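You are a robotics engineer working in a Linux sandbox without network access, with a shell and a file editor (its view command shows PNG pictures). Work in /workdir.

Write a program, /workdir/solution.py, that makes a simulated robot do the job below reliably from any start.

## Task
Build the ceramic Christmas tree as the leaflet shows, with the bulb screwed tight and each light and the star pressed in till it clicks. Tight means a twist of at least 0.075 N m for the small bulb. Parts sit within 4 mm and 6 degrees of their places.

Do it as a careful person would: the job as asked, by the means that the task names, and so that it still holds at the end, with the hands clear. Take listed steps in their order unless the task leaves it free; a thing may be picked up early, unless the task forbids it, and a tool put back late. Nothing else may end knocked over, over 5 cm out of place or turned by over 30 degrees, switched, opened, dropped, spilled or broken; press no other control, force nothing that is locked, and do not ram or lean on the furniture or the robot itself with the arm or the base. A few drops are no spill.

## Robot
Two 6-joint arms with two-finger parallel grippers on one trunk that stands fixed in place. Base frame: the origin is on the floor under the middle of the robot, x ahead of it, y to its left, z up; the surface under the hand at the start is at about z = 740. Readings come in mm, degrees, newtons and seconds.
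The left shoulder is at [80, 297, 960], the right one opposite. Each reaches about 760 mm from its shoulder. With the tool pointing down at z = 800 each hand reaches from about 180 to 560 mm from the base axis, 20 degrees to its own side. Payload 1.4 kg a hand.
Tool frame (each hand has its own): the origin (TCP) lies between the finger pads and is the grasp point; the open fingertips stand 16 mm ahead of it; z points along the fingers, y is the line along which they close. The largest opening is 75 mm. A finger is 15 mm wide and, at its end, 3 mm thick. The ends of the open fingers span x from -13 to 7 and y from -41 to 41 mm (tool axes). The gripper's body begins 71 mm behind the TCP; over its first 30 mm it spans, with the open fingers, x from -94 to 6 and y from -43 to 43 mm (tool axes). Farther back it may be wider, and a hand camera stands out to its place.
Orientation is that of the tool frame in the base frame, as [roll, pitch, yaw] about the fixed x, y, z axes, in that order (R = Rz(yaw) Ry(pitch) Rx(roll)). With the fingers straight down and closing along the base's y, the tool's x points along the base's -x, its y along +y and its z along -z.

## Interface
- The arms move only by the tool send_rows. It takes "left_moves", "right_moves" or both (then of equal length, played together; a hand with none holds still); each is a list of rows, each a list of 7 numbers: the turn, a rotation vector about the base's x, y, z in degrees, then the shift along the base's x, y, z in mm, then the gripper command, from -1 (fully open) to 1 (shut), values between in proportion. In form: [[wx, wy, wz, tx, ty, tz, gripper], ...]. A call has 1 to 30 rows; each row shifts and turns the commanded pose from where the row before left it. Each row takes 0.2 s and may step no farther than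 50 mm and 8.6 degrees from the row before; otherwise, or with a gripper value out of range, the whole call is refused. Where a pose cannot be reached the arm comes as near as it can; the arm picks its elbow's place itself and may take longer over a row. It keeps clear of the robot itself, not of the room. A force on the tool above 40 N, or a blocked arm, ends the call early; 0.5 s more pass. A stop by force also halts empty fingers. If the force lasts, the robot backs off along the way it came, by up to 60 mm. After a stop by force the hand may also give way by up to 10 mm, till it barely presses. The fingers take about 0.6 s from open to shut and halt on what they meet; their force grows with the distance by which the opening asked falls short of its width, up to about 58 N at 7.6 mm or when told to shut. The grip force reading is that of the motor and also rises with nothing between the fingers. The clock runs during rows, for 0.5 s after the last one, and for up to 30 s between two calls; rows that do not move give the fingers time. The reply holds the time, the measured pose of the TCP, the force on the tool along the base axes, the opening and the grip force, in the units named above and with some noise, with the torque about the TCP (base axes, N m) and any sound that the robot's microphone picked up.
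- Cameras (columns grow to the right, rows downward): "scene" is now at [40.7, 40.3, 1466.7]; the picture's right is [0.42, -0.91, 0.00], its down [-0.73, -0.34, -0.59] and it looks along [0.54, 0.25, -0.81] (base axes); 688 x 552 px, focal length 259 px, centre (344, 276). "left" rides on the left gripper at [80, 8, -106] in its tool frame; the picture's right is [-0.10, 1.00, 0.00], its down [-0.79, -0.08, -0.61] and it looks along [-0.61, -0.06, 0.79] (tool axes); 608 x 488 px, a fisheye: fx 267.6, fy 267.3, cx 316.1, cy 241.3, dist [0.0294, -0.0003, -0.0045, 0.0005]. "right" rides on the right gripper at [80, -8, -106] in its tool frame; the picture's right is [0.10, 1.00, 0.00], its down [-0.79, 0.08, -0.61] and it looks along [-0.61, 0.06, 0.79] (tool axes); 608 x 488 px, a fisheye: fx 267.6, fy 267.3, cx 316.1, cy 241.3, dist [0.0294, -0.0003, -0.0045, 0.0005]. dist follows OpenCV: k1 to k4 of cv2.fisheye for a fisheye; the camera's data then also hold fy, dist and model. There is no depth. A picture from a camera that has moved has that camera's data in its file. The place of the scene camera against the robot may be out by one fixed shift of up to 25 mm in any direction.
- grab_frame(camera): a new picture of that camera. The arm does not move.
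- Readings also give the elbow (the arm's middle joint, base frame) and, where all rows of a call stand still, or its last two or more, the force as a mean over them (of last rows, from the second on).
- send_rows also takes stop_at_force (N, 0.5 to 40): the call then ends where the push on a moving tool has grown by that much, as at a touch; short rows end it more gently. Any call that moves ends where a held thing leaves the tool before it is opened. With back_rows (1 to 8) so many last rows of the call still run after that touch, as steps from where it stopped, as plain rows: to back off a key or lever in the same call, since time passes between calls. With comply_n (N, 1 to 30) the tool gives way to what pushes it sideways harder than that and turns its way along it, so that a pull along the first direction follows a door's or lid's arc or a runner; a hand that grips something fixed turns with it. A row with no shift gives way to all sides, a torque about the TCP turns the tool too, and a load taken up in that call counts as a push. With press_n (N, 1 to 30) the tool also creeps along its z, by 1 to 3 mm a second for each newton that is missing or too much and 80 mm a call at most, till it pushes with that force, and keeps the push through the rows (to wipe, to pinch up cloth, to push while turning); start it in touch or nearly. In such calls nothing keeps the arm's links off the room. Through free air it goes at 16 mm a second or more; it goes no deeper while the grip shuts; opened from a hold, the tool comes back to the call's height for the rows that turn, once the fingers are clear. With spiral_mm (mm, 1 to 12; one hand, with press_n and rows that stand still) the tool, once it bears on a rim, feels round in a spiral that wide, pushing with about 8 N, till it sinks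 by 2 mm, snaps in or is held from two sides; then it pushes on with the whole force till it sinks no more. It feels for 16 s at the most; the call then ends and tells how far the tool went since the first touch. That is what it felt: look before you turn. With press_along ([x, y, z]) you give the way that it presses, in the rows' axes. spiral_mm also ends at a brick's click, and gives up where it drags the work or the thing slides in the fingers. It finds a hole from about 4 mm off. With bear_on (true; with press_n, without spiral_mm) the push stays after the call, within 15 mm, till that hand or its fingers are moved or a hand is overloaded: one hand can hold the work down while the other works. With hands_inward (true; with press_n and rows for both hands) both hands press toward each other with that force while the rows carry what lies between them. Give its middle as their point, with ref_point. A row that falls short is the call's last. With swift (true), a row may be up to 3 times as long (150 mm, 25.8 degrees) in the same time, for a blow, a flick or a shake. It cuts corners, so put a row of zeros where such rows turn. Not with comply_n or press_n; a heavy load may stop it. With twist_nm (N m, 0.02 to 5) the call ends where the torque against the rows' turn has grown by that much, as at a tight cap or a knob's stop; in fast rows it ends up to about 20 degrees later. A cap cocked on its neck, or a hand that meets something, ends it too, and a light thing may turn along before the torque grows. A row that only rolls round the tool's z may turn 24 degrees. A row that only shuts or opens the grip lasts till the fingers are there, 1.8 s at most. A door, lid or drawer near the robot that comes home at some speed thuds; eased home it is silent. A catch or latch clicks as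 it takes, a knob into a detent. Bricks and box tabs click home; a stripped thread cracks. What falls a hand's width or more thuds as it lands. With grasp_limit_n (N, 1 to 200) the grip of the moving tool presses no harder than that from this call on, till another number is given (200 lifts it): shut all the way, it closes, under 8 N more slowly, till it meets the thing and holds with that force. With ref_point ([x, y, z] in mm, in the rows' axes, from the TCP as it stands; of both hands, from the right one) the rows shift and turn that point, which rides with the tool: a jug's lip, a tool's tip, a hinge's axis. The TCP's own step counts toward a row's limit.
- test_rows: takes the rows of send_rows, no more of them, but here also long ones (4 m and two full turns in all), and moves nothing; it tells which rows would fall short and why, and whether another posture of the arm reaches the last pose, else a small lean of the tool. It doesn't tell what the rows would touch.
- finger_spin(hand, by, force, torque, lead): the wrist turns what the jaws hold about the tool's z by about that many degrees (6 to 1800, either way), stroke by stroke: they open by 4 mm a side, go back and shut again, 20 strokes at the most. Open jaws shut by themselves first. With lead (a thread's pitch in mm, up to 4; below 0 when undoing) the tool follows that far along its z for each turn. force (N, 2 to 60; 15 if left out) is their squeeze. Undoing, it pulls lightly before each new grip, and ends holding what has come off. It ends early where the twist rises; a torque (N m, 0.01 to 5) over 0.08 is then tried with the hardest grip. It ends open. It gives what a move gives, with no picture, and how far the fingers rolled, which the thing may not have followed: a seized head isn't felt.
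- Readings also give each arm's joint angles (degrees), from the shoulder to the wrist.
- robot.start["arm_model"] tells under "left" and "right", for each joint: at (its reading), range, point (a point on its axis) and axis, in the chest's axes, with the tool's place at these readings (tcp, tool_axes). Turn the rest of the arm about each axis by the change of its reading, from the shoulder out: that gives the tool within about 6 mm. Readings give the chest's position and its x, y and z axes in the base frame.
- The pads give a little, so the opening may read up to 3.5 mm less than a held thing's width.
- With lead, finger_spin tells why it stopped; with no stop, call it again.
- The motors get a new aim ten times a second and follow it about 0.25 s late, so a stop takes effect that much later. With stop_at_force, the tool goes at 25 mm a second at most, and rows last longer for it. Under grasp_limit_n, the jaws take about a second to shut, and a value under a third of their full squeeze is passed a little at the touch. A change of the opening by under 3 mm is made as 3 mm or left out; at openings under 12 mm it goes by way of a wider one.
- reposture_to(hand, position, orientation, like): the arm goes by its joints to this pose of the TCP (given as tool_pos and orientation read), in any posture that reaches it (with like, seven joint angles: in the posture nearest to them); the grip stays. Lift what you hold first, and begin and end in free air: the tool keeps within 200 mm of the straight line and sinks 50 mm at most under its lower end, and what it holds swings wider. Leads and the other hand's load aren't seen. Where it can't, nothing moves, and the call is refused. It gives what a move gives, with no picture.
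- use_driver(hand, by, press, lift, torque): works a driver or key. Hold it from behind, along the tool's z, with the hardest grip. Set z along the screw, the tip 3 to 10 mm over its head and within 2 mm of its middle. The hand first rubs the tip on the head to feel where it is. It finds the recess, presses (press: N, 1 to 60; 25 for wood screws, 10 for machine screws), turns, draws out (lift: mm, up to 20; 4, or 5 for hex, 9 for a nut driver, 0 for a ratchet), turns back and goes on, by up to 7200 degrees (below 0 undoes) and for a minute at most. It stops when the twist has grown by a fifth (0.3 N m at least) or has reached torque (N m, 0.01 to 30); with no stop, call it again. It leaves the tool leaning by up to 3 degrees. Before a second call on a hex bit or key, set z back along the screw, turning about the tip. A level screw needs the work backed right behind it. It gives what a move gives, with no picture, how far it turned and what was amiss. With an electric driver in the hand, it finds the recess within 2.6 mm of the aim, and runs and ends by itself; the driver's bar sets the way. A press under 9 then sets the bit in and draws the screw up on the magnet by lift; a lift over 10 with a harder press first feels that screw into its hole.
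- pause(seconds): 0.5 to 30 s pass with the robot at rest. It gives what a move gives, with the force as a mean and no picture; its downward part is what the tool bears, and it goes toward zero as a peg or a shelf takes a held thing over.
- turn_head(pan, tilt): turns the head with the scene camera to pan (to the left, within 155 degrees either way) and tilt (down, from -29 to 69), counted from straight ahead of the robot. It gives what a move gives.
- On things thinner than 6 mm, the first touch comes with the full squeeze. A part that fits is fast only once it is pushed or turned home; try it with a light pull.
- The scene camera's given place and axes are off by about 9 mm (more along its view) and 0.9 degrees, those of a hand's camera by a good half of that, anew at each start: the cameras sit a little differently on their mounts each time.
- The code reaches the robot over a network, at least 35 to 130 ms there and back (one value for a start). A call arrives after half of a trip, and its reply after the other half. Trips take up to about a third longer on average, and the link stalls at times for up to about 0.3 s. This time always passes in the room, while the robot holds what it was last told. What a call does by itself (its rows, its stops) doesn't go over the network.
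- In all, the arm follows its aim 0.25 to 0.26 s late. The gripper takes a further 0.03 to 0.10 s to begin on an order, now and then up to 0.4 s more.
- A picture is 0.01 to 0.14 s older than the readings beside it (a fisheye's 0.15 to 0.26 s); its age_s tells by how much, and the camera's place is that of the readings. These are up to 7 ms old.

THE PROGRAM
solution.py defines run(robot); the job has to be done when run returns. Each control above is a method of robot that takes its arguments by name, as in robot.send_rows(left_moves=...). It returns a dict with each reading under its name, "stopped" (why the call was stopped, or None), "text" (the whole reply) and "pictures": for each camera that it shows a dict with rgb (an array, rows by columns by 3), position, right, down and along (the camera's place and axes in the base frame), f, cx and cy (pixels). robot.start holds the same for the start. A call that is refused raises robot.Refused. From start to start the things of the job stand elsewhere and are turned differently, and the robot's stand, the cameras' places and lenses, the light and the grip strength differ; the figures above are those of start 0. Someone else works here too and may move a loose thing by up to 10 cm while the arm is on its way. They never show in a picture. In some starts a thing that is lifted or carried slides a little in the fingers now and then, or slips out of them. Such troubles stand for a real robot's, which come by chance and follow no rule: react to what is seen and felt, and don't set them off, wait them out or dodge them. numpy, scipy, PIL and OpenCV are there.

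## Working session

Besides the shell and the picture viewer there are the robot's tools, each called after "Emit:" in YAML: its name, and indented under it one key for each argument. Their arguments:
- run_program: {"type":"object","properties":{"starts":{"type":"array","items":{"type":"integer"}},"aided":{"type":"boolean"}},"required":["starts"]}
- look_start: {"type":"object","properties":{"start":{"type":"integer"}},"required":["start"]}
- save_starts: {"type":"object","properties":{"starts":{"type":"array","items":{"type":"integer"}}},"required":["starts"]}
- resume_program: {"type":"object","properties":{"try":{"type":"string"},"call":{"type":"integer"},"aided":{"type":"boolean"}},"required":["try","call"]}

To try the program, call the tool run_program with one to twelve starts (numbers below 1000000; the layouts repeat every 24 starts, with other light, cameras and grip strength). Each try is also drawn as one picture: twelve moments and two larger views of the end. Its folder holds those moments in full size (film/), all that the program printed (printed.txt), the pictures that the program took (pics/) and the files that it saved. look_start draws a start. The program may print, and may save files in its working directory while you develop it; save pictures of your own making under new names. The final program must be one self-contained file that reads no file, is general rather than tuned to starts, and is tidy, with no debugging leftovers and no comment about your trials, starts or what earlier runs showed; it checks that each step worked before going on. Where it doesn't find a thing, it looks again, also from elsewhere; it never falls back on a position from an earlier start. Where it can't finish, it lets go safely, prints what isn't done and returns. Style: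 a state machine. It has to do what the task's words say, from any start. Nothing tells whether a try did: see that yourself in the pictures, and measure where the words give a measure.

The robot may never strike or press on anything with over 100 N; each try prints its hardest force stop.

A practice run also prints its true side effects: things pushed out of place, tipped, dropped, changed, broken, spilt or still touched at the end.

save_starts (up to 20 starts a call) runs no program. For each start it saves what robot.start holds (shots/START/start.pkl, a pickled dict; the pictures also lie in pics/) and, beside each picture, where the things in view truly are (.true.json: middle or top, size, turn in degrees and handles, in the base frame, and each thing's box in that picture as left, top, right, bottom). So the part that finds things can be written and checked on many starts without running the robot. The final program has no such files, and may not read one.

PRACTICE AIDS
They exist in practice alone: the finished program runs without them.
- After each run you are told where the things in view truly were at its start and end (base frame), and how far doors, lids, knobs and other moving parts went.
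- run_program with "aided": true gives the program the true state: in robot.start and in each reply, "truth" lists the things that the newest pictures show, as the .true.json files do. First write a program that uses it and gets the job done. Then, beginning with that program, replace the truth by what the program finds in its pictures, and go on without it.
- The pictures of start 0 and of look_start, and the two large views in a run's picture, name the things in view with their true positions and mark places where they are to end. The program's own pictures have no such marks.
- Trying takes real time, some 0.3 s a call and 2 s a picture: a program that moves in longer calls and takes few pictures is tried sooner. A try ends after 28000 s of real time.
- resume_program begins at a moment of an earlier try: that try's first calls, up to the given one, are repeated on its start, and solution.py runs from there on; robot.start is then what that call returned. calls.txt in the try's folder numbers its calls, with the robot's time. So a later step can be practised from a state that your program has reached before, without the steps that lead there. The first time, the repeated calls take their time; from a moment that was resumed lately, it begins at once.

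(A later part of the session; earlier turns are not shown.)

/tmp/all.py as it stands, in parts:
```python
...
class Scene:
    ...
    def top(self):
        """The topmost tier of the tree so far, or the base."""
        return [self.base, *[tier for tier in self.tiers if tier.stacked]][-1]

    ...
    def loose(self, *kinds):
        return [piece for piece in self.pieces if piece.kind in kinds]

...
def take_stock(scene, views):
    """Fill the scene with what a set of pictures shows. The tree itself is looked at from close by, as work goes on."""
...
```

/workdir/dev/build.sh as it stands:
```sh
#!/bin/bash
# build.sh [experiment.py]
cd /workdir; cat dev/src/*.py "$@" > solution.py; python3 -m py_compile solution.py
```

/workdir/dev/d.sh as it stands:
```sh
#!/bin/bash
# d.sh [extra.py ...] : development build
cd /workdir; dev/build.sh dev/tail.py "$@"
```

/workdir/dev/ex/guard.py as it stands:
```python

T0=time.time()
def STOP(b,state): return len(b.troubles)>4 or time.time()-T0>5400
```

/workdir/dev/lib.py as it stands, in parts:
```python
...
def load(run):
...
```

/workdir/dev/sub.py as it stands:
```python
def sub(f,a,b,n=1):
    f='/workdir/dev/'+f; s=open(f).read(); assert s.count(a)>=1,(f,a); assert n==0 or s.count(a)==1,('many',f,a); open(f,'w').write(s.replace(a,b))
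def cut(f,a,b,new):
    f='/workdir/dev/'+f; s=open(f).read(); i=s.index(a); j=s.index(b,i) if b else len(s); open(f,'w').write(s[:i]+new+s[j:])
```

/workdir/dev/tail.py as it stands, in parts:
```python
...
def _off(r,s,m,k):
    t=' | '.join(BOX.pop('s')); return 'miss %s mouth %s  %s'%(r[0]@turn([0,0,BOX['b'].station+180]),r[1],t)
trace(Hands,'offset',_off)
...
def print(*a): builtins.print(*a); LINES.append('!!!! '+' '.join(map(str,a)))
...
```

```bash
cd /workdir/dev; cat > t.py <<'E'
from plot import *
import re,time
for run in sys.argv[1:]:
    b,V,S=load('045_start'+run)
    keys=sorted(k for k in S if k!='end'); done=0
    for i,k in enumerate(keys[:-1]):
        if S[k][0]=='survey' and done<3:
            done+=1
            s0=pickle.loads(S[k][1]).scene; s1=pickle.loads(S[keys[i+1]][1]).scene
            vs=[V[j] for j,e in enumerate(V.entries) if k<e['n']<=keys[i+1]+1 and e['state']=='survey']
            t0=time.time(); take_stock(s0,vs)
            f=lambda s:' '.join('%s%d%s'%(kd[0:2],len(s.loose(kd)),'s'*sum(not p.lying for p in s.loose(kd))) for kd in ('bulb','red','yellow','blue','star'))+' | '+' '.join(str(None if t.foot is None else t.foot.round().astype(int)) for t in [s.base,*s.tiers])
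            print(run,k,len(vs),'%.0fs'%(time.time()-t0),s0.top.name,s0.top.filled,'\n   new',f(s0),'\n   old',f(s1),[ (p.kind,p.foot.round()) for p in s0.pieces if p.foot[2]>775],flush=True)
E
(python3 t.py 145 147 150 158 164 > /tmp/a.txt 2>&1 &  python3 t.py 146 148 152 157 166 > /tmp/b.txt 2>&1; wait); cat /tmp/a.txt /tmp/b.txt
```

```text
145 355 10 3s large tier [5] 
   new bu0 re5 ye5s bl4 st1s | [453 209 740] [453 208 773] [374 667 738] [627 646 740] 
   old bu0 re5 ye5s bl4 st1s | [454 207 740] [454 207 772] [374 667 738] [627 646 740] []
145 512 10 3s large tier [5, 0, 1, 2] 
   new bu0 re2 ye5s bl4 st1s | [454 207 740] [455 207 773] [372 667 738] [624 647 738] 
   old bu0 re2 ye5s bl4 st1s | [453 209 740] [453 209 773] [372 667 738] [624 647 738] []
145 580 9 2s large tier [5, 0, 1, 2, 3] 
   new bu0 re1 ye5s bl4 st1s | [453 209 740] [454 207 773] [371 667 739] [625 646 738] 
   old bu0 re1 ye5s bl4 st1s | [454 205 740] [454 205 773] [371 667 739] [625 646 738] []
147 493 10 3s large tier [4, 5, 0, 1, 2] 
   new bu0 re1 ye5 bl4 st1s | [480 140 740] [481 141 774] [463 609 744] [690 580 744] 
   old bu0 re1 ye6 bl4 st1s | [482 139 740] [482 139 774] [463 609 744] [690 580 744] []
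147 746 10 3s middle tier [4, 0, 1, 2] 
   new bu0 re0 ye1 bl4 st1s | [482 139 740] [480 139 774] [484 139 832] [686 582 742] 
   old bu0 re0 ye2 bl4 st1s | [481 138 740] [481 138 774] [481 138 833] [686 582 742] []
147 1080 10 2s small tier [3, 0, 1, 2] 
   new bu0 re0 ye0 bl0 st0 | [481 138 740] [481 138 774] [481 138 833] [485 143 883] 
   old bu0 re6 ye0 bl0 st0 | [496 153 740] [496 153 774] [496 153 833] [496 153 884] []
150 124 10 4s base [] 
   new bu1 re6s ye5 bl4 st1s | [427 274 740] [484 467 734] [385 726 732] [564 691 729] 
   old bu1 re6s ye5 bl4 st1s | [427 274 740] [484 467 734] [385 726 732] [564 691 729] []
150 288 10 3s base [] 
   new bu0 re6s ye5 bl4 st1s | [480 190 740] [484 469 734] [386 729 732] [564 694 733] 
   old bu0 re6s ye5 bl4 st1s | [480 190 740] [484 469 734] [386 729 732] [564 694 733] []
150 795 9 2s middle tier [4, 0, 1] 
   new bu0 re0 ye2 bl4 st1s | [479 191 740] [482 188 771] [485 191 829] [568 696 733] 
   old bu0 re0 ye2 bl4 st1s | [482 188 740] [482 188 771] [482 188 831] [568 696 733] []
158 567 10 2s middle tier [4, 0] 
   new bu0 re0 ye3 bl4 st1s | [440 226 740] [440 227 774] [439 226 831] [685 700 739] 
   old bu0 re0 ye3 bl4 st1s | [439 224 740] [439 224 774] [439 224 832] [685 700 739] []
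164 311 10 3s large tier [5, 0, 1] 
   new bu0 re3 ye5 bl4 st1s | [454 198 740] [453 200 773] [299 667 741] [461 621 738] 
   old bu0 re3 ye5 bl4 st1s | [455 197 740] [455 197 772] [299 667 741] [461 621 738] []
164 345 10 3s large tier [5, 0, 1] 
   new bu0 re3 ye5 bl4 st1s | [455 197 740] [455 197 772] [297 668 740] [464 621 738] 
   old bu0 re3 ye5 bl4 st1s | [454 199 740] [454 199 774] [297 668 740] [464 621 738] []
164 379 9 3s large tier [5, 0, 1] 
   new bu0 re3 ye5 bl4 st1s | [454 199 740] [454 199 774] [299 668 741] [463 622 738] 
   old bu0 re3 ye5 bl4 st1s | [454 196 740] [454 196 773] [299 668 741] [463 622 738] []
146 242 10 4s base [] 
   new bu0 re6 ye5 bl4 st1s | [491 191 740] [574 468 737] [379 622 738] [701 723 738] 
   old bu0 re6 ye5 bl4 st1s | [491 191 740] [574 468 737] [379 622 738] [701 723 738] []
146 584 10 3s large tier [4, 5, 0, 1, 2, 3] 
   new bu0 re0 ye5 bl4 st1s | [469 191 740] [469 189 773] [446 545 736] [701 726 737] 
   old bu0 re0 ye5 bl4 st1s | [469 190 740] [469 190 774] [446 545 736] [701 726 737] []
146 665 9 2s middle tier [4] 
   new bu0 re0 ye4 bl4 st1s | [469 190 740] [469 189 773] [471 189 832] [697 723 739] 
   old bu0 re0 ye4 bl4 st1s | [467 188 740] [467 188 773] [467 188 831] [697 723 739] []
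148 225 10 3s base [] 
   new bu0 re6 ye5 bl4 st1s | [419 249 740] [455 572 739] [301 773 739] [501 816 739] 
   old bu0 re6 ye5 bl4 st1s | [419 249 740] [455 572 739] [301 773 739] [501 816 739] []
148 255 10 4s base [] 
   new bu0 re6 ye5 bl3 st1s | [419 249 740] [456 573 741] [300 774 739] [500 816 742] 
   old bu0 re6 ye5 bl3 st1s | [419 249 740] [456 573 741] [300 774 739] [500 816 742] []
148 285 10 4s base [] 
   new bu0 re6 ye5 bl4 st1s | [420 249 740] [456 572 738] [300 774 740] [501 814 738] 
   old bu0 re6 ye5 bl4 st1s | [420 249 740] [456 572 738] [300 774 740] [501 814 738] []
152 366 10 3s large tier [5, 0, 1] 
   new bu0 re3 ye5 bl4 st1s | [492 172 740] [494 172 773] [388 589 737] [746 554 737] 
   old bu0 re3 ye5 bl4 st1s | [493 170 740] [493 170 772] [388 589 737] [746 554 737] []
152 1004 10 4s small tier [3, 0, 1, 2] 
   new bu0 re0 ye0 bl0 st1s | [493 170 740] [492 171 773] [491 170 831] [493 173 881] 
   old bu0 re0 ye0 bl0 st1s | [492 173 740] [492 173 773] [492 173 831] [492 173 885] []
152 1048 9 3s small tier [3, 0, 1, 2] 
   new bu0 re0 ye0 bl0 st1 | [492 173 740] [492 173 773] [492 173 831] [492 173 885] 
   old bu0 re6 ye1 bl0 st0 | [571 180 740] [571 180 773] [571 180 831] [571 180 886] []
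157 122 10 4s base [] 
   new bu1 re6 ye5 bl4 st1s | [516 289 740] [584 468 740] [349 680 739] [545 720 740] 
   old bu1 re6 ye5 bl4 st1s | [516 289 740] [584 468 740] [349 680 739] [545 720 740] []
166 145 10 3s base [] 
   new bu1 re6 ye5s bl4 st1s | [534 327 740] [594 527 735] [437 789 733] [609 790 734] 
   old bu1 re6 ye5s bl4 st1s | [534 327 740] [594 527 735] [437 789 733] [609 790 734] []
```

```bash
cd /workdir/dev; python3 - <<'E'
from sub import *
sub('tail.py',"BOX['b'].station+180]),r[1],t)","BOX['b'].station+180]),r[1][0],t)")
E
./d.sh dev/ex/guard.py
```

```text
(no output)
```

Emit:
run_program:
  starts: [168,173,175,177,178,179,180,184,186,187,189,191]
  aided: true

```text
start 168: the program ran to its end; ended at 2154 s after 1109 calls; force stops 0; side effects: none; picture: runs/046_start168/film.png
truly, at the start (base frame, mm): tree base middle [464.0, 243.0, 763.0], turned -87.0 degrees; large tree tier middle [435.0, 441.0, 776.0], turned -180.0 degrees; middle tree tier middle [317.0, 671.0, 773.0], turned 151.0 degrees; small tree tier middle [595.0, 642.0, 781.0], turned -55.0 degrees; small bulb middle [274.0, -16.0, 751.0], turned -138.0 degrees; red peg light middle [292.0, -171.0, 746.0], turned -46.0 degrees; red peg light middle [588.0, -11.0, 746.0], turned -21.0 degrees; red peg light middle [658.0, -122.0, 746.0], turned -170.0 degrees; red peg light middle [282.0, 133.0, 746.0], turned -61.0 degrees; red peg light middle [391.0, 132.0, 746.0], turned -155.0 degrees; red peg light middle [507.0, -215.0, 746.0], turned 58.0 degrees; yellow peg light middle [264.0, 220.0, 746.0], turned -22.0 degrees; yellow peg light middle [577.0, 218.0, 746.0], turned -156.0 degrees; yellow peg light middle [478.0, 112.0, 746.0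], turned 149.0 degrees; yellow peg light middle [368.0, -179.0, 746.0], turned 52.0 degrees; yellow peg light middle [543.0, 124.0, 746.0], turned -164.0 degrees
truly, at the end (base frame, mm): tree base middle [414.0, 230.0, 763.0], turned -91.0 degrees; large tree tier middle [413.0, 232.0, 811.0], turned 178.0 degrees; middle tree tier middle [406.0, 233.0, 866.0], turned 164.0 degrees; small tree tier middle [413.0, 232.0, 926.0], turned -34.0 degrees; red peg light middle [325.0, 236.0, 808.0], turned 163.0 degrees; red peg light middle [366.0, 158.0, 808.0], turned -149.0 degrees; red peg light middle [460.0, 306.0, 808.0], turned 62.0 degrees; red peg light middle [372.0, 310.0, 808.0], turned 147.0 degrees; yellow peg light middle [410.0, 297.0, 866.0], turned 99.0 degrees; yellow peg light middle [475.0, 254.0, 866.0], turned 118.0 degrees; yellow peg light middle [375.0, 177.0, 866.0], turned -116.0 degrees; yellow peg light middle [349.0, 250.0, 866.0], turned 146.0 degrees; blue peg light middle [450.0, 207.0, 918.0], turned -127.0 degrees; blue peg light middle [438.0, 269.0, 918.0], turned -28.0 degrees; blue peg light middle [376.0, 258.0, 918.0], turned 136.0 degrees; blue peg light middle [387.0, 195.0, 918.0], turned -80.0 degrees
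light: the yellow light lies otherwise than was thought
star: the star and its place are not seen well enough
recover: the right arm was stopped: out of reach
The tree is built.
1109 end None real 5397 {'send_rows': (803, 4412), 'grab_frame': (291, 671), 'reposture_to': (9, 9), 'finger_spin': (6, 149)}

start 173: the program ran to its end; ended at 1229 s after 576 calls; force stops 0; side effects: tree large is still touched; tree red0 is still touched; picture: runs/046_start173/film.png
truly, at the start (base frame, mm): tree base middle [450.0, 200.0, 763.0], turned -90.0 degrees; large tree tier middle [449.0, 424.0, 776.0], turned -45.0 degrees; middle tree tier middle [353.0, 595.0, 773.0], turned -42.0 degrees; small tree tier middle [667.0, 548.0, 781.0], turned -130.0 degrees; small bulb middle [292.0, -142.0, 751.0], turned 154.0 degrees; red peg light middle [307.0, 187.0, 746.0], turned 140.0 degrees; red peg light middle [251.0, -145.0, 746.0], turned 81.0 degrees; red peg light middle [411.0, 88.0, 746.0], turned -63.0 degrees; red peg light middle [542.0, -142.0, 746.0], turned 157.0 degrees; red peg light middle [323.0, 124.0, 746.0], turned 134.0 degrees; red peg light middle [245.0, 58.0, 746.0], turned -175.0 degrees; yellow peg light middle [473.0, -250.0, 746.0], turned -46.0 degrees; yellow peg light middle [589.0, 129.0, 746.0], turned 8.0 degrees; yellow peg light middle [593.0, -15.0, 746.0], turned -163.0 degrees; yellow peg light middle [255.0, 113.0, 746.0], turned 16.0 degrees; yellow peg light middle [269.0, -47.0, 746.0], turned -10.0 degrees
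truly, at the end (base frame, mm): tree base middle [459.0, 202.0, 763.0], turned -104.0 degrees; large tree tier middle [460.0, 202.0, 811.0], turned 175.0 degrees; middle tree tier middle [353.0, 595.0, 773.0], turned -42.0 degrees; small tree tier middle [667.0, 548.0, 781.0], turned -130.0 degrees; red peg light middle [366.0, 81.0, 846.0], turned -139.0 degrees; red peg light middle [422.0, 281.0, 808.0], turned 111.0 degrees; red peg light middle [372.0, 209.0, 808.0], turned -152.0 degrees; red peg light middle [542.0, -142.0, 746.0], turned 157.0 degrees; red peg light middle [414.0, 132.0, 815.0], turned -156.0 degrees; red peg light middle [245.0, 58.0, 746.0], turned -175.0 degrees; yellow peg light middle [473.0, -250.0, 746.0], turned -46.0 degrees; yellow peg light middle [350.0, 17.0, 765.0], turned 48.0 degrees; yellow peg light middle [593.0, -15.0, 746.0], turned -163.0 degrees; yellow peg light middle [258.0, 123.0, 746.0], turned -114.0 degrees; yellow peg light middle [266.0, -48.0, 746.0], turned -102.0 degrees; blue peg light middle [355.0, -95.0, 765.0], turned 34.0 degrees
clear: the left arm was stopped: stopped in row 15 (left hand): the held thing left the tool; the commanded pose is now the measured one
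light: the right arm was stopped: stopped in row 10 (right hand): the held thing left the tool; the commanded pose is now the measured one
light: no open socket of the large tier is to be seen
light: no open socket of the large tier is to be seen
light: no open socket of the large tier is to be seen
light: no open socket of the large tier is to be seen
 576 end recover real 2154 {'send_rows': (407, 1540), 'grab_frame': (146, 312), 'reposture_to': (17, 15), 'finger_spin': (6, 141)}

start 175: the program ran to its end; ended at 2075 s after 1066 calls; force stops 0; side effects: none; picture: runs/046_start175/film.png
truly, at the start (base frame, mm): tree base middle [451.0, 162.0, 763.0], turned -44.0 degrees; large tree tier middle [442.0, 431.0, 776.0], turned 4.0 degrees; middle tree tier middle [339.0, 672.0, 773.0], turned -80.0 degrees; small tree tier middle [550.0, 633.0, 781.0], turned 43.0 degrees; small bulb middle [526.0, -178.0, 751.0], turned -130.0 degrees; red peg light middle [288.0, 148.0, 746.0], turned 86.0 degrees; red peg light middle [618.0, -24.0, 746.0], turned 117.0 degrees; red peg light middle [244.0, -35.0, 746.0], turned 155.0 degrees; red peg light middle [425.0, -269.0, 746.0], turned 55.0 degrees; red peg light middle [606.0, -114.0, 746.0], turned 118.0 degrees; red peg light middle [373.0, -289.0, 746.0], turned 30.0 degrees; yellow peg light middle [265.0, 71.0, 746.0], turned 133.0 degrees; yellow peg light middle [553.0, -97.0, 746.0], turned 114.0 degrees; yellow peg light middle [321.0, 237.0, 746.0], turned 113.0 degrees; yellow peg light middle [475.0, 38.0, 746.0], turned 101.0 degrees; yellow peg light middle [366.0, -216.0, 746.0], turned 95.0 degrees
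truly, at the end (base frame, mm): tree base middle [451.0, 163.0, 763.0], turned -45.0 degrees; large tree tier middle [451.0, 161.0, 811.0], turned 49.0 degrees; middle tree tier middle [446.0, 155.0, 866.0], turned -131.0 degrees; small tree tier middle [450.0, 160.0, 926.0], turned 49.0 degrees; red peg light middle [393.0, 95.0, 808.0], turned -179.0 degrees; red peg light middle [365.0, 178.0, 808.0], turned -175.0 degrees; red peg light middle [423.0, 245.0, 808.0], turned 102.0 degrees; red peg light middle [509.0, 228.0, 808.0], turned 17.0 degrees; yellow peg light middle [456.0, 226.0, 866.0], turned 103.0 degrees; yellow peg light middle [514.0, 175.0, 866.0], turned 58.0 degrees; yellow peg light middle [389.0, 185.0, 866.0], turned 130.0 degrees; yellow peg light middle [484.0, 103.0, 866.0], turned -55.0 degrees; yellow peg light middle [407.0, 110.0, 866.0], turned -117.0 degrees; blue peg light middle [479.0, 194.0, 918.0], turned 59.0 degrees; blue peg light middle [420.0, 126.0, 918.0], turned 42.0 degrees; blue peg light middle [416.0, 190.0, 918.0], turned 167.0 degrees
stack: the left arm was stopped: stopped in row 6 (left hand): the held thing left the tool; the commanded pose is now the measured one
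light: the right arm was stopped: stopped in row 8 (right hand): the held thing left the tool; the commanded pose is now the measured one
The tree is built.
1066 end None real 5270 {'send_rows': (766, 4300), 'grab_frame': (283, 620), 'reposture_to': (11, 11), 'finger_spin': (6, 169)}

start 177: the program ran to its end; ended at 1888 s after 959 calls; force stops 0; side effects: tree blue2 is still touched; picture: runs/046_start177/film.png
truly, at the start (base frame, mm): tree base middle [494.0, 106.0, 763.0], turned 90.0 degrees; large tree tier middle [520.0, 315.0, 776.0], turned -30.0 degrees; middle tree tier middle [426.0, 439.0, 773.0], turned -54.0 degrees; small tree tier middle [675.0, 534.0, 781.0], turned 17.0 degrees; small bulb middle [665.0, -305.0, 751.0], turned -125.0 degrees; red peg light middle [319.0, -276.0, 746.0], turned 105.0 degrees; red peg light middle [562.0, -353.0, 746.0], turned 167.0 degrees; red peg light middle [316.0, -169.0, 746.0], turned -84.0 degrees; red peg light middle [318.0, 19.0, 746.0], turned 93.0 degrees; red peg light middle [611.0, -93.0, 746.0], turned 41.0 degrees; red peg light middle [419.0, -3.0, 746.0], turned -38.0 degrees; yellow peg light middle [651.0, -190.0, 746.0], turned 3.0 degrees; yellow peg light middle [334.0, -214.0, 746.0], turned 65.0 degrees; yellow peg light middle [325.0, -94.0, 746.0], turned -169.0 degrees; yellow peg light middle [344.0, -340.0, 746.0], turned -22.0 degrees; yellow peg light middle [567.0, -190.0, 746.0], turned 144.0 degrees
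truly, at the end (base frame, mm): tree base middle [475.0, 106.0, 763.0], turned 83.0 degrees; large tree tier middle [475.0, 105.0, 811.0], turned -25.0 degrees; middle tree tier middle [477.0, 98.0, 866.0], turned -72.0 degrees; small tree tier middle [475.0, 103.0, 926.0], turned -54.0 degrees; red peg light middle [482.0, 18.0, 808.0], turned -84.0 degrees; red peg light middle [395.0, 143.0, 808.0], turned -162.0 degrees; red peg light middle [403.0, 55.0, 808.0], turned -138.0 degrees; red peg light middle [468.0, 193.0, 808.0], turned 73.0 degrees; red peg light middle [547.0, 155.0, 808.0], turned 37.0 degrees; yellow peg light middle [422.0, 66.0, 866.0], turned 110.0 degrees; yellow peg light middle [422.0, 143.0, 866.0], turned 129.0 degrees; yellow peg light middle [496.0, 167.0, 866.0], turned 121.0 degrees; yellow peg light middle [495.0, 41.0, 866.0], turned -82.0 degrees; yellow peg light middle [541.0, 104.0, 866.0], turned -109.0 degrees; blue peg light middle [636.0, 8.0, 746.0], turned 102.0 degrees; blue peg light middle [438.0, 77.0, 918.0], turned 177.0 degrees
light: a pose lies out of the left arm's reach
light: a pose lies out of the left arm's reach
light: a pose lies out of the left arm's reach
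light: a pose lies out of the left arm's reach
light: a pose lies out of the left arm's reach
 959 end recover real 4173 {'send_rows': (703, 3354), 'grab_frame': (235, 481), 'reposture_to': (15, 14), 'finger_spin': (6, 154)}

start 178: the program ran to its end; ended at 1974 s after 1005 calls; force stops 0; side effects: tree yellow1 on the floor; picture: runs/046_start178/film.png
truly, at the start (base frame, mm): tree base middle [398.0, 202.0, 763.0], turned 2.0 degrees; large tree tier middle [449.0, 450.0, 776.0], turned -29.0 degrees; middle tree tier middle [334.0, 543.0, 773.0], turned -36.0 degrees; small tree tier middle [676.0, 687.0, 781.0], turned -117.0 degrees; small bulb middle [287.0, 84.0, 751.0], turned 148.0 degrees; red peg light middle [486.0, -234.0, 746.0], turned -116.0 degrees; red peg light middle [482.0, 75.0, 746.0], turned -164.0 degrees; red peg light middle [502.0, 171.0, 746.0], turned -95.0 degrees; red peg light middle [550.0, 232.0, 746.0], turned -8.0 degrees; red peg light middle [379.0, -274.0, 746.0], turned 124.0 degrees; red peg light middle [538.0, -19.0, 746.0], turned -58.0 degrees; yellow peg light middle [633.0, -60.0, 746.0], turned 70.0 degrees; yellow peg light middle [238.0, -114.0, 746.0], turned -24.0 degrees; yellow peg light middle [245.0, -184.0, 746.0], turned -121.0 degrees; yellow peg light middle [556.0, 167.0, 746.0], turned -59.0 degrees; yellow peg light middle [264.0, 3.0, 746.0], turned -66.0 degrees
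truly, at the end (base frame, mm): tree base middle [398.0, 201.0, 763.0], turned 1.0 degrees; large tree tier middle [397.0, 201.0, 811.0], turned -3.0 degrees; middle tree tier middle [402.0, 203.0, 866.0], turned 21.0 degrees; small tree tier middle [676.0, 687.0, 781.0], turned -117.0 degrees; red peg light middle [445.0, 275.0, 808.0], turned 44.0 degrees; red peg light middle [357.0, 279.0, 808.0], turned 102.0 degrees; red peg light middle [437.0, 123.0, 808.0], turned -92.0 degrees; red peg light middle [350.0, 127.0, 808.0], turned -97.0 degrees; red peg light middle [485.0, 197.0, 808.0], turned -3.0 degrees; red peg light middle [309.0, 205.0, 808.0], turned 167.0 degrees; yellow peg light middle [332.0, 219.0, 866.0], turned 153.0 degrees; yellow peg light middle [393.0, 267.0, 866.0], turned 60.0 degrees; yellow peg light middle [359.0, 146.0, 866.0], turned 45.0 degrees; yellow peg light middle [458.0, 224.0, 866.0], turned 20.0 degrees; blue peg light middle [255.0, 169.0, 746.0], turned 66.0 degrees; blue peg light middle [546.0, 96.0, 746.0], turned -121.0 degrees
light: the right arm was stopped: stopped in row 24 (right hand): the held thing left the tool; the commanded pose is now the measured one
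light: the right arm was stopped: stopped in row 4 (right hand): the held thing left the tool; the commanded pose is now the measured one
light: the right arm was stopped: stopped in row 11 (right hand): the held thing left the tool; the commanded pose is now the measured one
light: the right arm was stopped: stopped in row 11 (right hand): the held thing left the tool; the commanded pose is now the measured one
light: the right arm was stopped: stopped in row 9 (right hand): the held thing left the tool; the commanded pose is now the measured one
light: no loose yellow light is to be seen
light: no yellow light lies so that it can be taken
light: no loose yellow light is to be seen
light: no loose yellow light is to be seen
light: no loose yellow light is to be seen
1005 end recover real 3850 {'send_rows': (718, 2978), 'grab_frame': (256, 522), 'reposture_to': (25, 22), 'finger_spin': (6, 141)}

start 179: the program ran to its end; ended at 1870 s after 959 calls; force stops 0; side effects: none; picture: runs/046_start179/film.png
truly, at the start (base frame, mm): tree base middle [412.0, 139.0, 763.0], turned -168.0 degrees; large tree tier middle [482.0, 360.0, 776.0], turned -29.0 degrees; middle tree tier middle [337.0, 530.0, 773.0], turned -48.0 degrees; small tree tier middle [529.0, 586.0, 781.0], turned -54.0 degrees; small bulb middle [532.0, -179.0, 751.0], turned -141.0 degrees; red peg light middle [267.0, -110.0, 746.0], turned 109.0 degrees; red peg light middle [288.0, 263.0, 746.0], turned -94.0 degrees; red peg light middle [414.0, -347.0, 746.0], turned -55.0 degrees; red peg light middle [542.0, -7.0, 746.0], turned 74.0 degrees; red peg light middle [248.0, -11.0, 746.0], turned 77.0 degrees; red peg light middle [541.0, 50.0, 746.0], turned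 -164.0 degrees; yellow peg light middle [593.0, 119.0, 746.0], turned 60.0 degrees; yellow peg light middle [271.0, -208.0, 746.0], turned 54.0 degrees; yellow peg light middle [293.0, -53.0, 746.0], turned -96.0 degrees; yellow peg light middle [372.0, -250.0, 746.0], turned -34.0 degrees; yellow peg light middle [430.0, 18.0, 746.0], turned -60.0 degrees
truly, at the end (base frame, mm): tree base middle [413.0, 137.0, 763.0], turned -169.0 degrees; large tree tier middle [411.0, 136.0, 811.0], turned -19.0 degrees; middle tree tier middle [417.0, 138.0, 866.0], turned 5.0 degrees; small tree tier middle [529.0, 586.0, 781.0], turned -54.0 degrees; red peg light middle [478.0, 194.0, 808.0], turned 47.0 degrees; red peg light middle [395.0, 223.0, 808.0], turned 64.0 degrees; yellow peg light middle [361.0, 94.0, 866.0], turned -167.0 degrees; yellow peg light middle [476.0, 143.0, 866.0], turned 7.0 degrees; yellow peg light middle [354.0, 172.0, 866.0], turned 163.0 degrees; yellow peg light middle [425.0, 202.0, 866.0], turned 99.0 degrees; blue peg light middle [362.0, -182.0, 765.0], turned -161.0 degrees; blue peg light middle [295.0, 96.0, 746.0], turned 100.0 degrees; blue peg light middle [485.0, -278.0, 746.0], turned 3.0 degrees; blue peg light middle [559.0, -86.0, 746.0], turned 124.0 degrees; star middle [488.0, -64.0, 776.0], turned -92.0 degrees; peg block middle [421.0, -112.0, 749.0], turned -92.0 degrees
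light: the red light lies otherwise than was thought
light: the red light lies otherwise than was thought
stack: the middle tier does not go down on its seat
light: the left arm was stopped: stopped in row 2 (right hand): the held thing left the tool; the commanded pose is now the measured one
light: the yellow light lies otherwise than was thought
light: the left arm finds no clear way
light: the yellow light is not well in the fingers
light: no loose yellow light is to be seen
light: no loose yellow light is to be seen
light: no loose yellow light is to be seen
light: no loose yellow light is to be seen
light: no loose yellow light is to be seen
 959 end recover real 4133 {'send_rows': (675, 3240), 'grab_frame': (255, 536), 'reposture_to': (23, 23), 'finger_spin': (6, 154)}

start 180: the program ran to its end; ended at 2421 s after 1352 calls; force stops 0; side effects: none; picture: runs/046_start180/film.png
truly, at the start (base frame, mm): tree base middle [539.0, 193.0, 763.0], turned 165.0 degrees; large tree tier middle [518.0, 399.0, 776.0], turned -13.0 degrees; middle tree tier middle [431.0, 566.0, 773.0], turned -28.0 degrees; small tree tier middle [627.0, 640.0, 781.0], turned 30.0 degrees; small bulb middle [397.0, -216.0, 751.0], turned -15.0 degrees; red peg light middle [649.0, -184.0, 746.0], turned -76.0 degrees; red peg light middle [467.0, 60.0, 746.0], turned -129.0 degrees; red peg light middle [315.0, -129.0, 746.0], turned 53.0 degrees; red peg light middle [622.0, 20.0, 746.0], turned 166.0 degrees; red peg light middle [303.0, -67.0, 746.0], turned 140.0 degrees; red peg light middle [308.0, 198.0, 746.0], turned -126.0 degrees; yellow peg light middle [318.0, 332.0, 746.0], turned 103.0 degrees; yellow peg light middle [397.0, 236.0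, 746.0], turned 112.0 degrees; yellow peg light middle [328.0, 130.0, 746.0], turned 7.0 degrees; yellow peg light middle [588.0, 67.0, 746.0], turned -144.0 degrees; yellow peg light middle [296.0, -9.0, 746.0], turned -78.0 degrees
truly, at the end (base frame, mm): tree base middle [498.0, 163.0, 763.0], turned 134.0 degrees; large tree tier middle [497.0, 164.0, 811.0], turned -14.0 degrees; middle tree tier middle [499.0, 158.0, 866.0], turned -61.0 degrees; small tree tier middle [495.0, 165.0, 926.0], turned -44.0 degrees; red peg light middle [436.0, 101.0, 808.0], turned -140.0 degrees; red peg light middle [582.0, 143.0, 808.0], turned -28.0 degrees; red peg light middle [558.0, 227.0, 808.0], turned 50.0 degrees; red peg light middle [521.0, 79.0, 808.0], turned -106.0 degrees; red peg light middle [412.0, 186.0, 808.0], turned 140.0 degrees; red peg light middle [473.0, 249.0, 808.0], turned 116.0 degrees; yellow peg light middle [436.0, 192.0, 866.0], turned 151.0 degrees; yellow peg light middle [527.0, 106.0, 866.0], turned -85.0 degrees; yellow peg light middle [450.0, 116.0, 866.0], turned -180.0 degrees; yellow peg light middle [561.0, 176.0, 866.0], turned -53.0 degrees; yellow peg light middle [504.0, 229.0, 866.0], turned 77.0 degrees; blue peg light middle [464.0, 132.0, 918.0], turned -145.0 degrees
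set_bulb: the bulb does not find its way in
set_bulb: the bulb does not find its way in
clear: the red light lies otherwise than was thought
clear: the red light lies otherwise than was thought
light: the yellow light does not find its way in
stack: the small tier is not where it was
stack: the small tier is not where it was
stack: the small tier is not where it was
stack: the small tier does not go down on its seat
light: the blue light and its place are not seen well enough
1352 end choose real 5491 {'send_rows': (930, 4310), 'grab_frame': (393, 756), 'reposture_to': (23, 20), 'finger_spin': (6, 215)}

start 184: the program ran to its end; ended at 2132 s after 1072 calls; force stops 0; side effects: none; picture: runs/046_start184/film.png
truly, at the start (base frame, mm): tree base middle [443.0, 216.0, 763.0], turned -89.0 degrees; large tree tier middle [543.0, 409.0, 776.0], turned 2.0 degrees; middle tree tier middle [333.0, 685.0, 773.0], turned 83.0 degrees; small tree tier middle [558.0, 602.0, 781.0], turned -41.0 degrees; small bulb middle [250.0, -96.0, 751.0], turned -76.0 degrees; red peg light middle [275.0, 348.0, 746.0], turned -174.0 degrees; red peg light middle [315.0, 165.0, 746.0], turned -25.0 degrees; red peg light middle [325.0, -255.0, 746.0], turned 76.0 degrees; red peg light middle [294.0, 76.0, 746.0], turned -121.0 degrees; red peg light middle [348.0, -205.0, 746.0], turned 179.0 degrees; red peg light middle [367.0, 84.0, 746.0], turned -115.0 degrees; yellow peg light middle [395.0, -277.0, 746.0], turned 126.0 degrees; yellow peg light middle [328.0, 243.0, 746.0], turned -76.0 degrees; yellow peg light middle [624.0, 17.0, 746.0], turned -58.0 degrees; yellow peg light middle [245.0, 122.0, 746.0], turned -85.0 degrees; yellow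 peg light middle [499.0, -252.0, 746.0], turned 179.0 degrees
truly, at the end (base frame, mm): tree base middle [443.0, 215.0, 763.0], turned -89.0 degrees; large tree tier middle [443.0, 215.0, 811.0], turned 51.0 degrees; middle tree tier middle [443.0, 221.0, 866.0], turned 88.0 degrees; small tree tier middle [442.0, 214.0, 926.0], turned -37.0 degrees; red peg light middle [411.0, 297.0, 808.0], turned 144.0 degrees; red peg light middle [476.0, 133.0, 808.0], turned -59.0 degrees; red peg light middle [356.0, 228.0, 808.0], turned 156.0 degrees; red peg light middle [498.0, 284.0, 808.0], turned 38.0 degrees; red peg light middle [389.0, 146.0, 808.0], turned -177.0 degrees; yellow peg light middle [506.0, 233.0, 866.0], turned 7.0 degrees; yellow peg light middle [479.0, 160.0, 866.0], turned -2.0 degrees; yellow peg light middle [402.0, 163.0, 866.0], turned -143.0 degrees; yellow peg light middle [380.0, 237.0, 866.0], turned -172.0 degrees; yellow peg light middle [445.0, 281.0, 866.0], turned 119.0 degrees; blue peg light middle [468.0, 250.0, 918.0], turned -35.0 degrees; blue peg light middle [415.0, 178.0, 918.0], turned -176.0 degrees
light: the middle tier is not well in the fingers
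recover: the right arm was stopped: stopped in row 7 (left hand): the held thing left the tool; the commanded pose is now the measured one
The tree is built.
1072 end None real 5346 {'send_rows': (784, 4421), 'grab_frame': (273, 598), 'reposture_to': (9, 9), 'finger_spin': (6, 149)}

start 186: the program ran to its end; ended at 2121 s after 1066 calls; force stops 0; side effects: none; picture: runs/046_start186/film.png
truly, at the start (base frame, mm): tree base middle [457.0, 144.0, 763.0], turned -172.0 degrees; large tree tier middle [470.0, 365.0, 776.0], turned -30.0 degrees; middle tree tier middle [345.0, 623.0, 773.0], turned -148.0 degrees; small tree tier middle [667.0, 642.0, 781.0], turned -19.0 degrees; small bulb middle [264.0, -142.0, 751.0], turned -95.0 degrees; red peg light middle [533.0, -132.0, 746.0], turned 26.0 degrees; red peg light middle [404.0, -263.0, 746.0], turned 110.0 degrees; red peg light middle [266.0, 264.0, 746.0], turned -157.0 degrees; red peg light middle [347.0, 31.0, 746.0], turned -177.0 degrees; red peg light middle [264.0, -84.0, 746.0], turned 143.0 degrees; red peg light middle [260.0, -22.0, 746.0], turned 5.0 degrees; yellow peg light middle [267.0, -227.0, 746.0], turned 174.0 degrees; yellow peg light middle [257.0, 125.0, 746.0], turned 47.0 degrees; yellow peg light middle [300.0, 147.0, 746.0], turned 83.0 degrees; yellow peg light middle [314.0, 67.0, 746.0], turned -155.0 degrees; yellow peg light middle [619.0, -36.0, 746.0], turned -73.0 degrees
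truly, at the end (base frame, mm): tree base middle [460.0, 145.0, 763.0], turned -177.0 degrees; large tree tier middle [459.0, 146.0, 811.0], turned -23.0 degrees; middle tree tier middle [452.0, 142.0, 866.0], turned -143.0 degrees; small tree tier middle [456.0, 145.0, 926.0], turned -53.0 degrees; red peg light middle [448.0, 234.0, 808.0], turned 75.0 degrees; red peg light middle [389.0, 94.0, 808.0], turned 171.0 degrees; red peg light middle [529.0, 199.0, 808.0], turned 33.0 degrees; red peg light middle [378.0, 181.0, 808.0], turned -157.0 degrees; red peg light middle [540.0, 112.0, 808.0], turned -27.0 degrees; red peg light middle [470.0, 59.0, 808.0], turned -86.0 degrees; yellow peg light middle [523.0, 147.0, 866.0], turned 31.0 degrees; yellow peg light middle [404.0, 107.0, 866.0], turned -149.0 degrees; yellow peg light middle [477.0, 209.0, 866.0], turned 60.0 degrees; yellow peg light middle [403.0, 184.0, 866.0], turned -177.0 degrees; yellow peg light middle [478.0, 84.0, 866.0], turned -24.0 degrees; blue peg light middle [483.0, 109.0, 918.0], turned -23.0 degrees
light: the left arm was stopped: stopped in row 1 (left hand): the held thing left the tool; the commanded pose is now the measured one
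1066 end inspect real 5510 {'send_rows': (784, 4570), 'grab_frame': (267, 598), 'reposture_to': (9, 7), 'finger_spin': (6, 156)}

start 187: the program ran to its end; ended at 613 s after 279 calls; force stops 0; side effects: none; picture: runs/046_start187/film.png
truly, at the start (base frame, mm): tree base middle [470.0, 94.0, 763.0], turned 164.0 degrees; large tree tier middle [525.0, 322.0, 776.0], turned 178.0 degrees; middle tree tier middle [431.0, 562.0, 773.0], turned -93.0 degrees; small tree tier middle [686.0, 555.0, 781.0], turned -32.0 degrees; small bulb middle [301.0, -81.0, 751.0], turned 138.0 degrees; red peg light middle [588.0, -62.0, 746.0], turned -98.0 degrees; red peg light middle [580.0, 142.0, 746.0], turned 90.0 degrees; red peg light middle [660.0, -254.0, 746.0], turned -34.0 degrees; red peg light middle [344.0, -93.0, 746.0], turned 163.0 degrees; red peg light middle [608.0, 20.0, 746.0], turned 119.0 degrees; red peg light middle [394.0, -316.0, 746.0], turned 57.0 degrees; yellow peg light middle [351.0, 306.0, 746.0], turned -57.0 degrees; yellow peg light middle [647.0, 120.0, 746.0], turned -13.0 degrees; yellow peg light middle [325.0, 15.0, 746.0], turned 162.0 degrees; yellow peg light middle [330.0, 55.0, 746.0], turned -170.0 degrees; yellow peg light middle [349.0, -294.0, 746.0], turned 94.0 degrees
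truly, at the end (base frame, mm): tree base middle [478.0, 96.0, 763.0], turned 157.0 degrees; large tree tier middle [525.0, 322.0, 776.0], turned 178.0 degrees; middle tree tier middle [431.0, 562.0, 773.0], turned -93.0 degrees; small tree tier middle [686.0, 555.0, 781.0], turned -32.0 degrees; small bulb middle [478.0, 96.0, 802.0], turned -90.0 degrees; red peg light middle [588.0, -62.0, 746.0], turned -98.0 degrees; red peg light middle [580.0, 142.0, 746.0], turned 90.0 degrees; red peg light middle [660.0, -254.0, 746.0], turned -34.0 degrees; red peg light middle [344.0, -93.0, 746.0], turned 163.0 degrees; red peg light middle [403.0, -193.0, 765.0], turned -164.0 degrees; red peg light middle [394.0, -316.0, 746.0], turned 57.0 degrees; yellow peg light middle [351.0, 306.0, 746.0], turned -57.0 degrees; yellow peg light middle [406.0, -100.0, 765.0], turned 29.0 degrees; yellow peg light middle [325.0, 15.0, 746.0], turned 162.0 degrees; yellow peg light middle [330.0, 55.0, 746.0], turned -170.0 degrees; yellow peg light middle [349.0, -294.0, 746.0], turned 94.0 degrees
tighten: a pose lies out of the left arm's reach
tighten: a pose lies out of the left arm's reach
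tighten: a pose lies out of the left arm's reach
tighten: a pose lies out of the left arm's reach
tighten: a pose lies out of the left arm's reach
 279 end recover real 925 {'send_rows': (178, 503), 'grab_frame': (87, 195), 'reposture_to': (11, 10), 'finger_spin': (3, 103)}

start 189: the program ran to its end; ended at 2353 s after 1267 calls; force stops 0; side effects: none; picture: runs/046_start189/film.png
truly, at the start (base frame, mm): tree base middle [495.0, 89.0, 763.0], turned -3.0 degrees; large tree tier middle [525.0, 339.0, 776.0], turned -7.0 degrees; middle tree tier middle [399.0, 507.0, 773.0], turned -26.0 degrees; small tree tier middle [597.0, 527.0, 781.0], turned -64.0 degrees; small bulb middle [531.0, -264.0, 751.0], turned -170.0 degrees; red peg light middle [581.0, -46.0, 746.0], turned 28.0 degrees; red peg light middle [291.0, -128.0, 746.0], turned 174.0 degrees; red peg light middle [602.0, -159.0, 746.0], turned -139.0 degrees; red peg light middle [305.0, 76.0, 746.0], turned -55.0 degrees; red peg light middle [299.0, -26.0, 746.0], turned -65.0 degrees; red peg light middle [330.0, 136.0, 746.0], turned 22.0 degrees; yellow peg light middle [604.0, -84.0, 746.0], turned -5.0 degrees; yellow peg light middle [375.0, 78.0, 746.0], turned -68.0 degrees; yellow peg light middle [406.0, -357.0, 746.0], turned 138.0 degrees; yellow peg light middle [613.0, 104.0, 746.0], turned 138.0 degrees; yellow peg light middle [341.0, -120.0, 746.0], turned 3.0 degrees
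truly, at the end (base frame, mm): tree base middle [468.0, 113.0, 763.0], turned -15.0 degrees; large tree tier middle [469.0, 113.0, 811.0], turned 36.0 degrees; middle tree tier middle [477.0, 113.0, 866.0], turned 1.0 degrees; small tree tier middle [469.0, 113.0, 926.0], turned 36.0 degrees; red peg light middle [389.0, 150.0, 808.0], turned 113.0 degrees; red peg light middle [541.0, 165.0, 808.0], turned -25.0 degrees; red peg light middle [461.0, 201.0, 808.0], turned -134.0 degrees; red peg light middle [398.0, 62.0, 808.0], turned -110.0 degrees; yellow peg light middle [490.0, 176.0, 866.0], turned 122.0 degrees; yellow peg light middle [491.0, 50.0, 866.0], turned -60.0 degrees; yellow peg light middle [417.0, 73.0, 866.0], turned 22.0 degrees; yellow peg light middle [536.0, 114.0, 866.0], turned 9.0 degrees; yellow peg light middle [416.0, 151.0, 866.0], turned 176.0 degrees; blue peg light middle [443.0, 149.0, 918.0], turned 97.0 degrees; blue peg light middle [786.0, -121.0, 746.0], turned 114.0 degrees; blue peg light middle [506.0, 139.0, 918.0], turned 67.0 degrees
light: the red light lies otherwise than was thought
stack: the middle tier is not well in the fingers
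light: the right arm was stopped: stopped in row 4 (right hand): the held thing left the tool; the commanded pose is now the measured one
light: the left arm finds no clear way
light: the right arm was stopped: stopped in row 10 (right hand): the held thing left the tool; the commanded pose is now the measured one
light: the blue light and its place are not seen well enough
light: no blue light lies so that it can be taken
light: no blue light lies so that it can be taken
light: no blue light lies so that it can be taken
light: no blue light lies so that it can be taken
light: no blue light lies so that it can be taken
1267 end recover real 5241 {'send_rows': (897, 4209), 'grab_frame': (339, 656), 'reposture_to': (25, 22), 'finger_spin': (6, 155)}

start 191: the program ran to its end; ended at 1132 s after 513 calls; force stops 0; side effects: tree large broken; tree red0 is still touched; picture: runs/046_start191/film.png
truly, at the start (base frame, mm): tree base middle [499.0, 110.0, 763.0], turned 87.0 degrees; large tree tier middle [444.0, 335.0, 776.0], turned -37.0 degrees; middle tree tier middle [402.0, 622.0, 773.0], turned 80.0 degrees; small tree tier middle [659.0, 491.0, 781.0], turned -58.0 degrees; small bulb middle [324.0, -253.0, 751.0], turned 107.0 degrees; red peg light middle [383.0, 108.0, 746.0], turned 134.0 degrees; red peg light middle [284.0, 289.0, 746.0], turned 81.0 degrees; red peg light middle [560.0, -22.0, 746.0], turned 103.0 degrees; red peg light middle [306.0, -60.0, 746.0], turned -14.0 degrees; red peg light middle [421.0, -261.0, 746.0], turned 73.0 degrees; red peg light middle [685.0, -55.0, 746.0], turned 107.0 degrees; yellow peg light middle [636.0, 108.0, 746.0], turned -41.0 degrees; yellow peg light middle [353.0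, 62.0, 746.0], turned 177.0 degrees; yellow peg light middle [302.0, -113.0, 746.0], turned -175.0 degrees; yellow peg light middle [577.0, -162.0, 746.0], turned -12.0 degrees; yellow peg light middle [377.0, 18.0, 746.0], turned 59.0 degrees
truly, at the end (base frame, mm): tree base middle [463.0, 87.0, 763.0], turned 86.0 degrees; middle tree tier middle [402.0, 622.0, 773.0], turned 80.0 degrees; small tree tier middle [659.0, 491.0, 781.0], turned -58.0 degrees; small bulb middle [463.0, 87.0, 802.0], turned 130.0 degrees; red peg light middle [394.0, 34.0, 837.0], turned -173.0 degrees; red peg light middle [284.0, 289.0, 746.0], turned 81.0 degrees; red peg light middle [560.0, -22.0, 746.0], turned 103.0 degrees; red peg light middle [306.0, -60.0, 746.0], turned -14.0 degrees; red peg light middle [421.0, -261.0, 746.0], turned 73.0 degrees; red peg light middle [446.0, -61.0, 765.0], turned 33.0 degrees; yellow peg light middle [408.0, -191.0, 765.0], turned 21.0 degrees; yellow peg light middle [353.0, 62.0, 746.0], turned 177.0 degrees; yellow peg light middle [302.0, -113.0, 746.0], turned -175.0 degrees; yellow peg light middle [577.0, -162.0, 746.0], turned -12.0 degrees; yellow peg light middle [377.0, 18.0, 746.0], turned 59.0 degrees; blue peg light middle [448.0, -145.0, 765.0], turned 23.0 degrees
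clear: the blue light is not well in the fingers
clear: the blue light lies otherwise than was thought
light: the red light does not click
light: the large tier is not where it was
light: the large tier is not where it was
light: the large tier is not well in the fingers
light: the large tier is not where it was
 513 end recover real 1784 {'send_rows': (360, 1182), 'grab_frame': (130, 265), 'reposture_to': (17, 18), 'finger_spin': (6, 171)}
```

```bash
cd /workdir/runs; grep -c . 046*/log.txt; grep -h -E "leant|would meet|heard: (crack|thud|shatter|break)" 046*/log.txt | head -40; for d in 046*; do echo $d; grep -h "heard" $d/log.txt | grep -v snap | cut -c1-200; done
```

```text
046_start168/log.txt:799
046_start173/log.txt:329
046_start175/log.txt:748
046_start177/log.txt:650
046_start178/log.txt:606
046_start179/log.txt:599
046_start180/log.txt:897
046_start184/log.txt:760
046_start186/log.txt:769
046_start187/log.txt:111
046_start189/log.txt:821
046_start191/log.txt:287
 892    TEXT heard: thud
 597    TEXT heard: thud, thud, thud
 660    TEXT heard: thud
 760    TEXT heard: thud, thud
 582    TEXT heard: thud
 583    TEXT heard: thud
1011    TEXT heard: thud
046_start168
046_start173
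046_start175
 892    TEXT heard: thud
046_start177
046_start178
 597    TEXT heard: thud, thud, thud
 660    TEXT heard: thud
 760    TEXT heard: thud, thud
046_start179
 582    TEXT heard: thud
 583    TEXT heard: thud
046_start180
046_start184
046_start186
046_start187
046_start189
1011    TEXT heard: thud
046_start191
 473    TEXT heard: crash, thud
```

```bash
cd /workdir/runs; grep -n -B45 -A6 -m1 "does not click" 046_start191/log.txt | cut -c1-260
```

```text
154- 273    TEXT fingers rolled: 0.0 | strokes: 2 | stopped: the twist at the wrist rose to the torque asked for
155- 274   jaws l 50 -> 49.6 (0 N) F [-1.   0.2 -0.4]
156- 277   reset l [ 0.1  0.1 -0.1 -0.2 -0.1 -0.1]
157- 277 == choose t 651.7 real 981
158- 277 == stack t 651.7 real 981
159- 278   jaws l 75 -> 74.8 (0 N) F [-0.2 -0.8 -0.4]
160- 280   again base True [479.3 111.1 783. ] d [-1.2  1.   0. ] yaw -0.9 0.0 [([481.0, 106.0, 763.0], 85.0, 0, [740.0, 787.0])]
161- 280  take large tier [441.4 341.5 805.5] left 6 20 75
162- 282   again large tier True [440.8 340.8 806.7] d [-0.6 -0.7  1.2] yaw 22.9 0.2 [([444.0, 335.0, 776.0], -37.0, 0, [740.0, 812.0])]
163- 283   descend l at [437.4 340.4 816.1] err [-0.3 -0.9  0.3] F [-0.5 -0.1  0.6]
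164- 284   jaws l 0 -> 48.0 (53 N) F [-2.7  0.   3.6]
165- 285   lift l gap 48.0 F [ 0.2 -0.7 -5.6]
166- 287   descend l at [478.2 112.1 870.7] err [-0.5 -0.3  1.2] F [ 0.2 -0.1 -3.4]
167- 288   descend l at [478.2 112.1 852.7] err [ 0.4 -0.2  0.8] F [-1.8  0.7 -3.6]
168- 289   drive l [0. 0. 0.] 1 at [481.4 108.8 844.5] F [-2.5  1.1 -4.8] [([480.0, 106.0, 814.0], -79.0, 0, [777.0, 850.0])]
169- 290   drive l [0. 0. 0.] 3 at [481.7 108.  842.6] F [-1.7  0.4 -3.4] [([480.0, 106.0, 812.0], -79.0, 0, [776.0, 848.0])]
170- 291   drive l [0. 0. 0.] 0 at [481.6 107.8 843.7] F [-0.6  1.1 -4.7] [([480.0, 106.0, 813.0], -79.0, 0, [776.0, 849.0])]
171- 291   stand [479.3 111.1 775. ] high 0.4
172- 292   jaws l 75 -> 75.2 (0 N) F [ 0.6 -0.6 -0.8]
173- 293 == choose t 681.2 real 1050
174- 293 == light t 681.2 real 1050
175- 293  take red light [405.3 -56.9 764.2] right 125 -35 28.7
176- 295   jaws r 50 -> 50.4 (0 N) F [ 0.8 -0.7 -0.1]
177- 298   again red light True [404.9 -59.7 764.2] d [-0.3 -2.9  0. ] yaw 125.2 0.0 [([405.0, -61.0, 765.0], -145.0, 90, [757.0, 773.0])]
178- 299   jaws r 28.7 -> 28.4 (0 N) F [-0.4 -1.3  0.3]
179- 300   descend r at [399.6 -52.3 775.1] err [-0.8 -1.3  0.3] F [-1.2  0.4  1.9]
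180- 301   jaws r 0 -> 10.8 (52 N) F [-0.7 -2.2  2.6]
181- 302   lift r gap 10.8 F [ 0.   0.  -1.2]
182- 304  take large tier [479.3 111.1 843. ] left -49 25 75
183- 306   again large tier True [480.1 108.7 840.4] d [ 0.8 -2.4 -2.6] yaw -18.8 -0.2 [([480.0, 106.0, 811.0], -79.0, 0, [775.0, 847.0])]
184- 307   descend l at [477.3 111.8 849.5] err [0.4 1.7 0.1] F [ 0.3 -0.5  1.1]
185- 308   jaws l 0 -> 49.6 (52 N) F [-2.7  2.1  5.2]
186- 310   drive l [0. 0. 0.] 9 at [478.2 110.5 840.5] F [ 2.8 -0.1  9.8] [([481.0, 104.0, 811.0], -85.0, 0, [775.0, 847.0])]
187- 311   drive l [0. 0. 0.] 20 at [475.6 111.7 837.7] F [ 0.2 -0.7 18.3] [([481.0, 104.0, 811.0], -85.0, 0, [775.0, 847.0])]
188- 315   offset miss [  5.8  -1.  -13. ] mouth [408.7  54.4 797.2]  w [0.3 0.3 1.6] 0.98 | d [-0.1 -0.2  0.3] 1.00 | r [-0.5 -0.3 -3.5] 0.93 | r [-2.8 -1.3  2.2] 0.58
189- 316   descend r at [402.1  49.8 831.9] err [-2.6 -0.6 -1. ] F [-1.   0.4  0.3]
190- 318   offset miss [ 4.1 -0.2 -2.9] mouth [408.4  54.9 797.5]  w [-0.3  0.5  0.3] 0.95 | d [-0.1 -0.3  0.4] 1.00 | r [0.  0.  0.1] 0.92 | r [-3.1 -1.   1.6] 0.49
191- 319   descend r at [404.8  51.3 833. ] err [-1.8 -0.  -0.9] F [ 0.5 -1.2  0.7]
192- 321   offset miss [ 1.3 -0.4 -4.1] mouth [408.7  54.7 797.8]  w [ 0.3 -0.3  0.3] 0.97 | d [ 0.1  0.  -0.1] 1.00 | r [0. 0. 0.] 0.94 | r [-4.2 -1.1  1.7] 0.51
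193- 322   drive r [  1.1   0.2 -10.1] 3 at [412.9  57.  791.1] F [-2.3 -1.   5.9] [([412.0, 55.0, 814.0], -169.0, 9, [793.0, 835.0])]
194- 323   depth 3.5 ['w [-0.2 -0.  -1.3] 0.88']
195- 324   drive r [  1.3   0.4 -14.1] 16 at [407.3  51.9 779.3] F [-3.3 -2.5 22.5] [([412.0, 55.0, 812.0], -170.0, 12, [791.0, 834.0])]
196- 325   drive r [  1.3   0.4 -16.1] 19 at [406.5  50.9 776.2] F [-3.6 -3.6 26.6] [([412.0, 56.0, 812.0], -170.0, 12, [791.0, 834.0])]
197- 326   drive r [  1.3   0.4 -17.1] 22 at [405.9  50.6 775. ] F [-0.1 -0.9 26.3] [([413.0, 56.0, 812.0], -170.0, 13, [791.0, 834.0])]
198- 327   drive r [  1.3   0.4 -19.1] 22 at [406.2  51.  773.8] F [-3.5 -3.9 30. ] [([413.0, 56.0, 812.0], -172.0, 15, [791.0, 834.0])]
199:!!!! light: the red light does not click
200- 327 == recover t 737.0 real 1178
201- 328   drive r [  1.3   0.4 -19.1] 0 at [416.7  59.9 788.1] F [-10.8  -9.2  14.8] [([415.0, 57.0, 812.0], -172.0, 19, [791.0, 834.0])]
202- 329   lift r gap 10.4 F [-0.4  0.3 -0.8]
203- 332   descend r at [400.4 -89.  776.1] err [ 0.8 -0.1 -0.7] F [-0.6 -1.   2.5]
204- 333   jaws r 28.7 -> 28.8 (0 N) F [-0.3  0.4  2.6]
205- 336   drive l [0. 0. 0.] 0 at [492.3 156.2 856. ] F [ 1.6 21.4 27. ] [([504.0, 158.0, 831.0], -79.0, 11, [776.0, 886.0])]
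```

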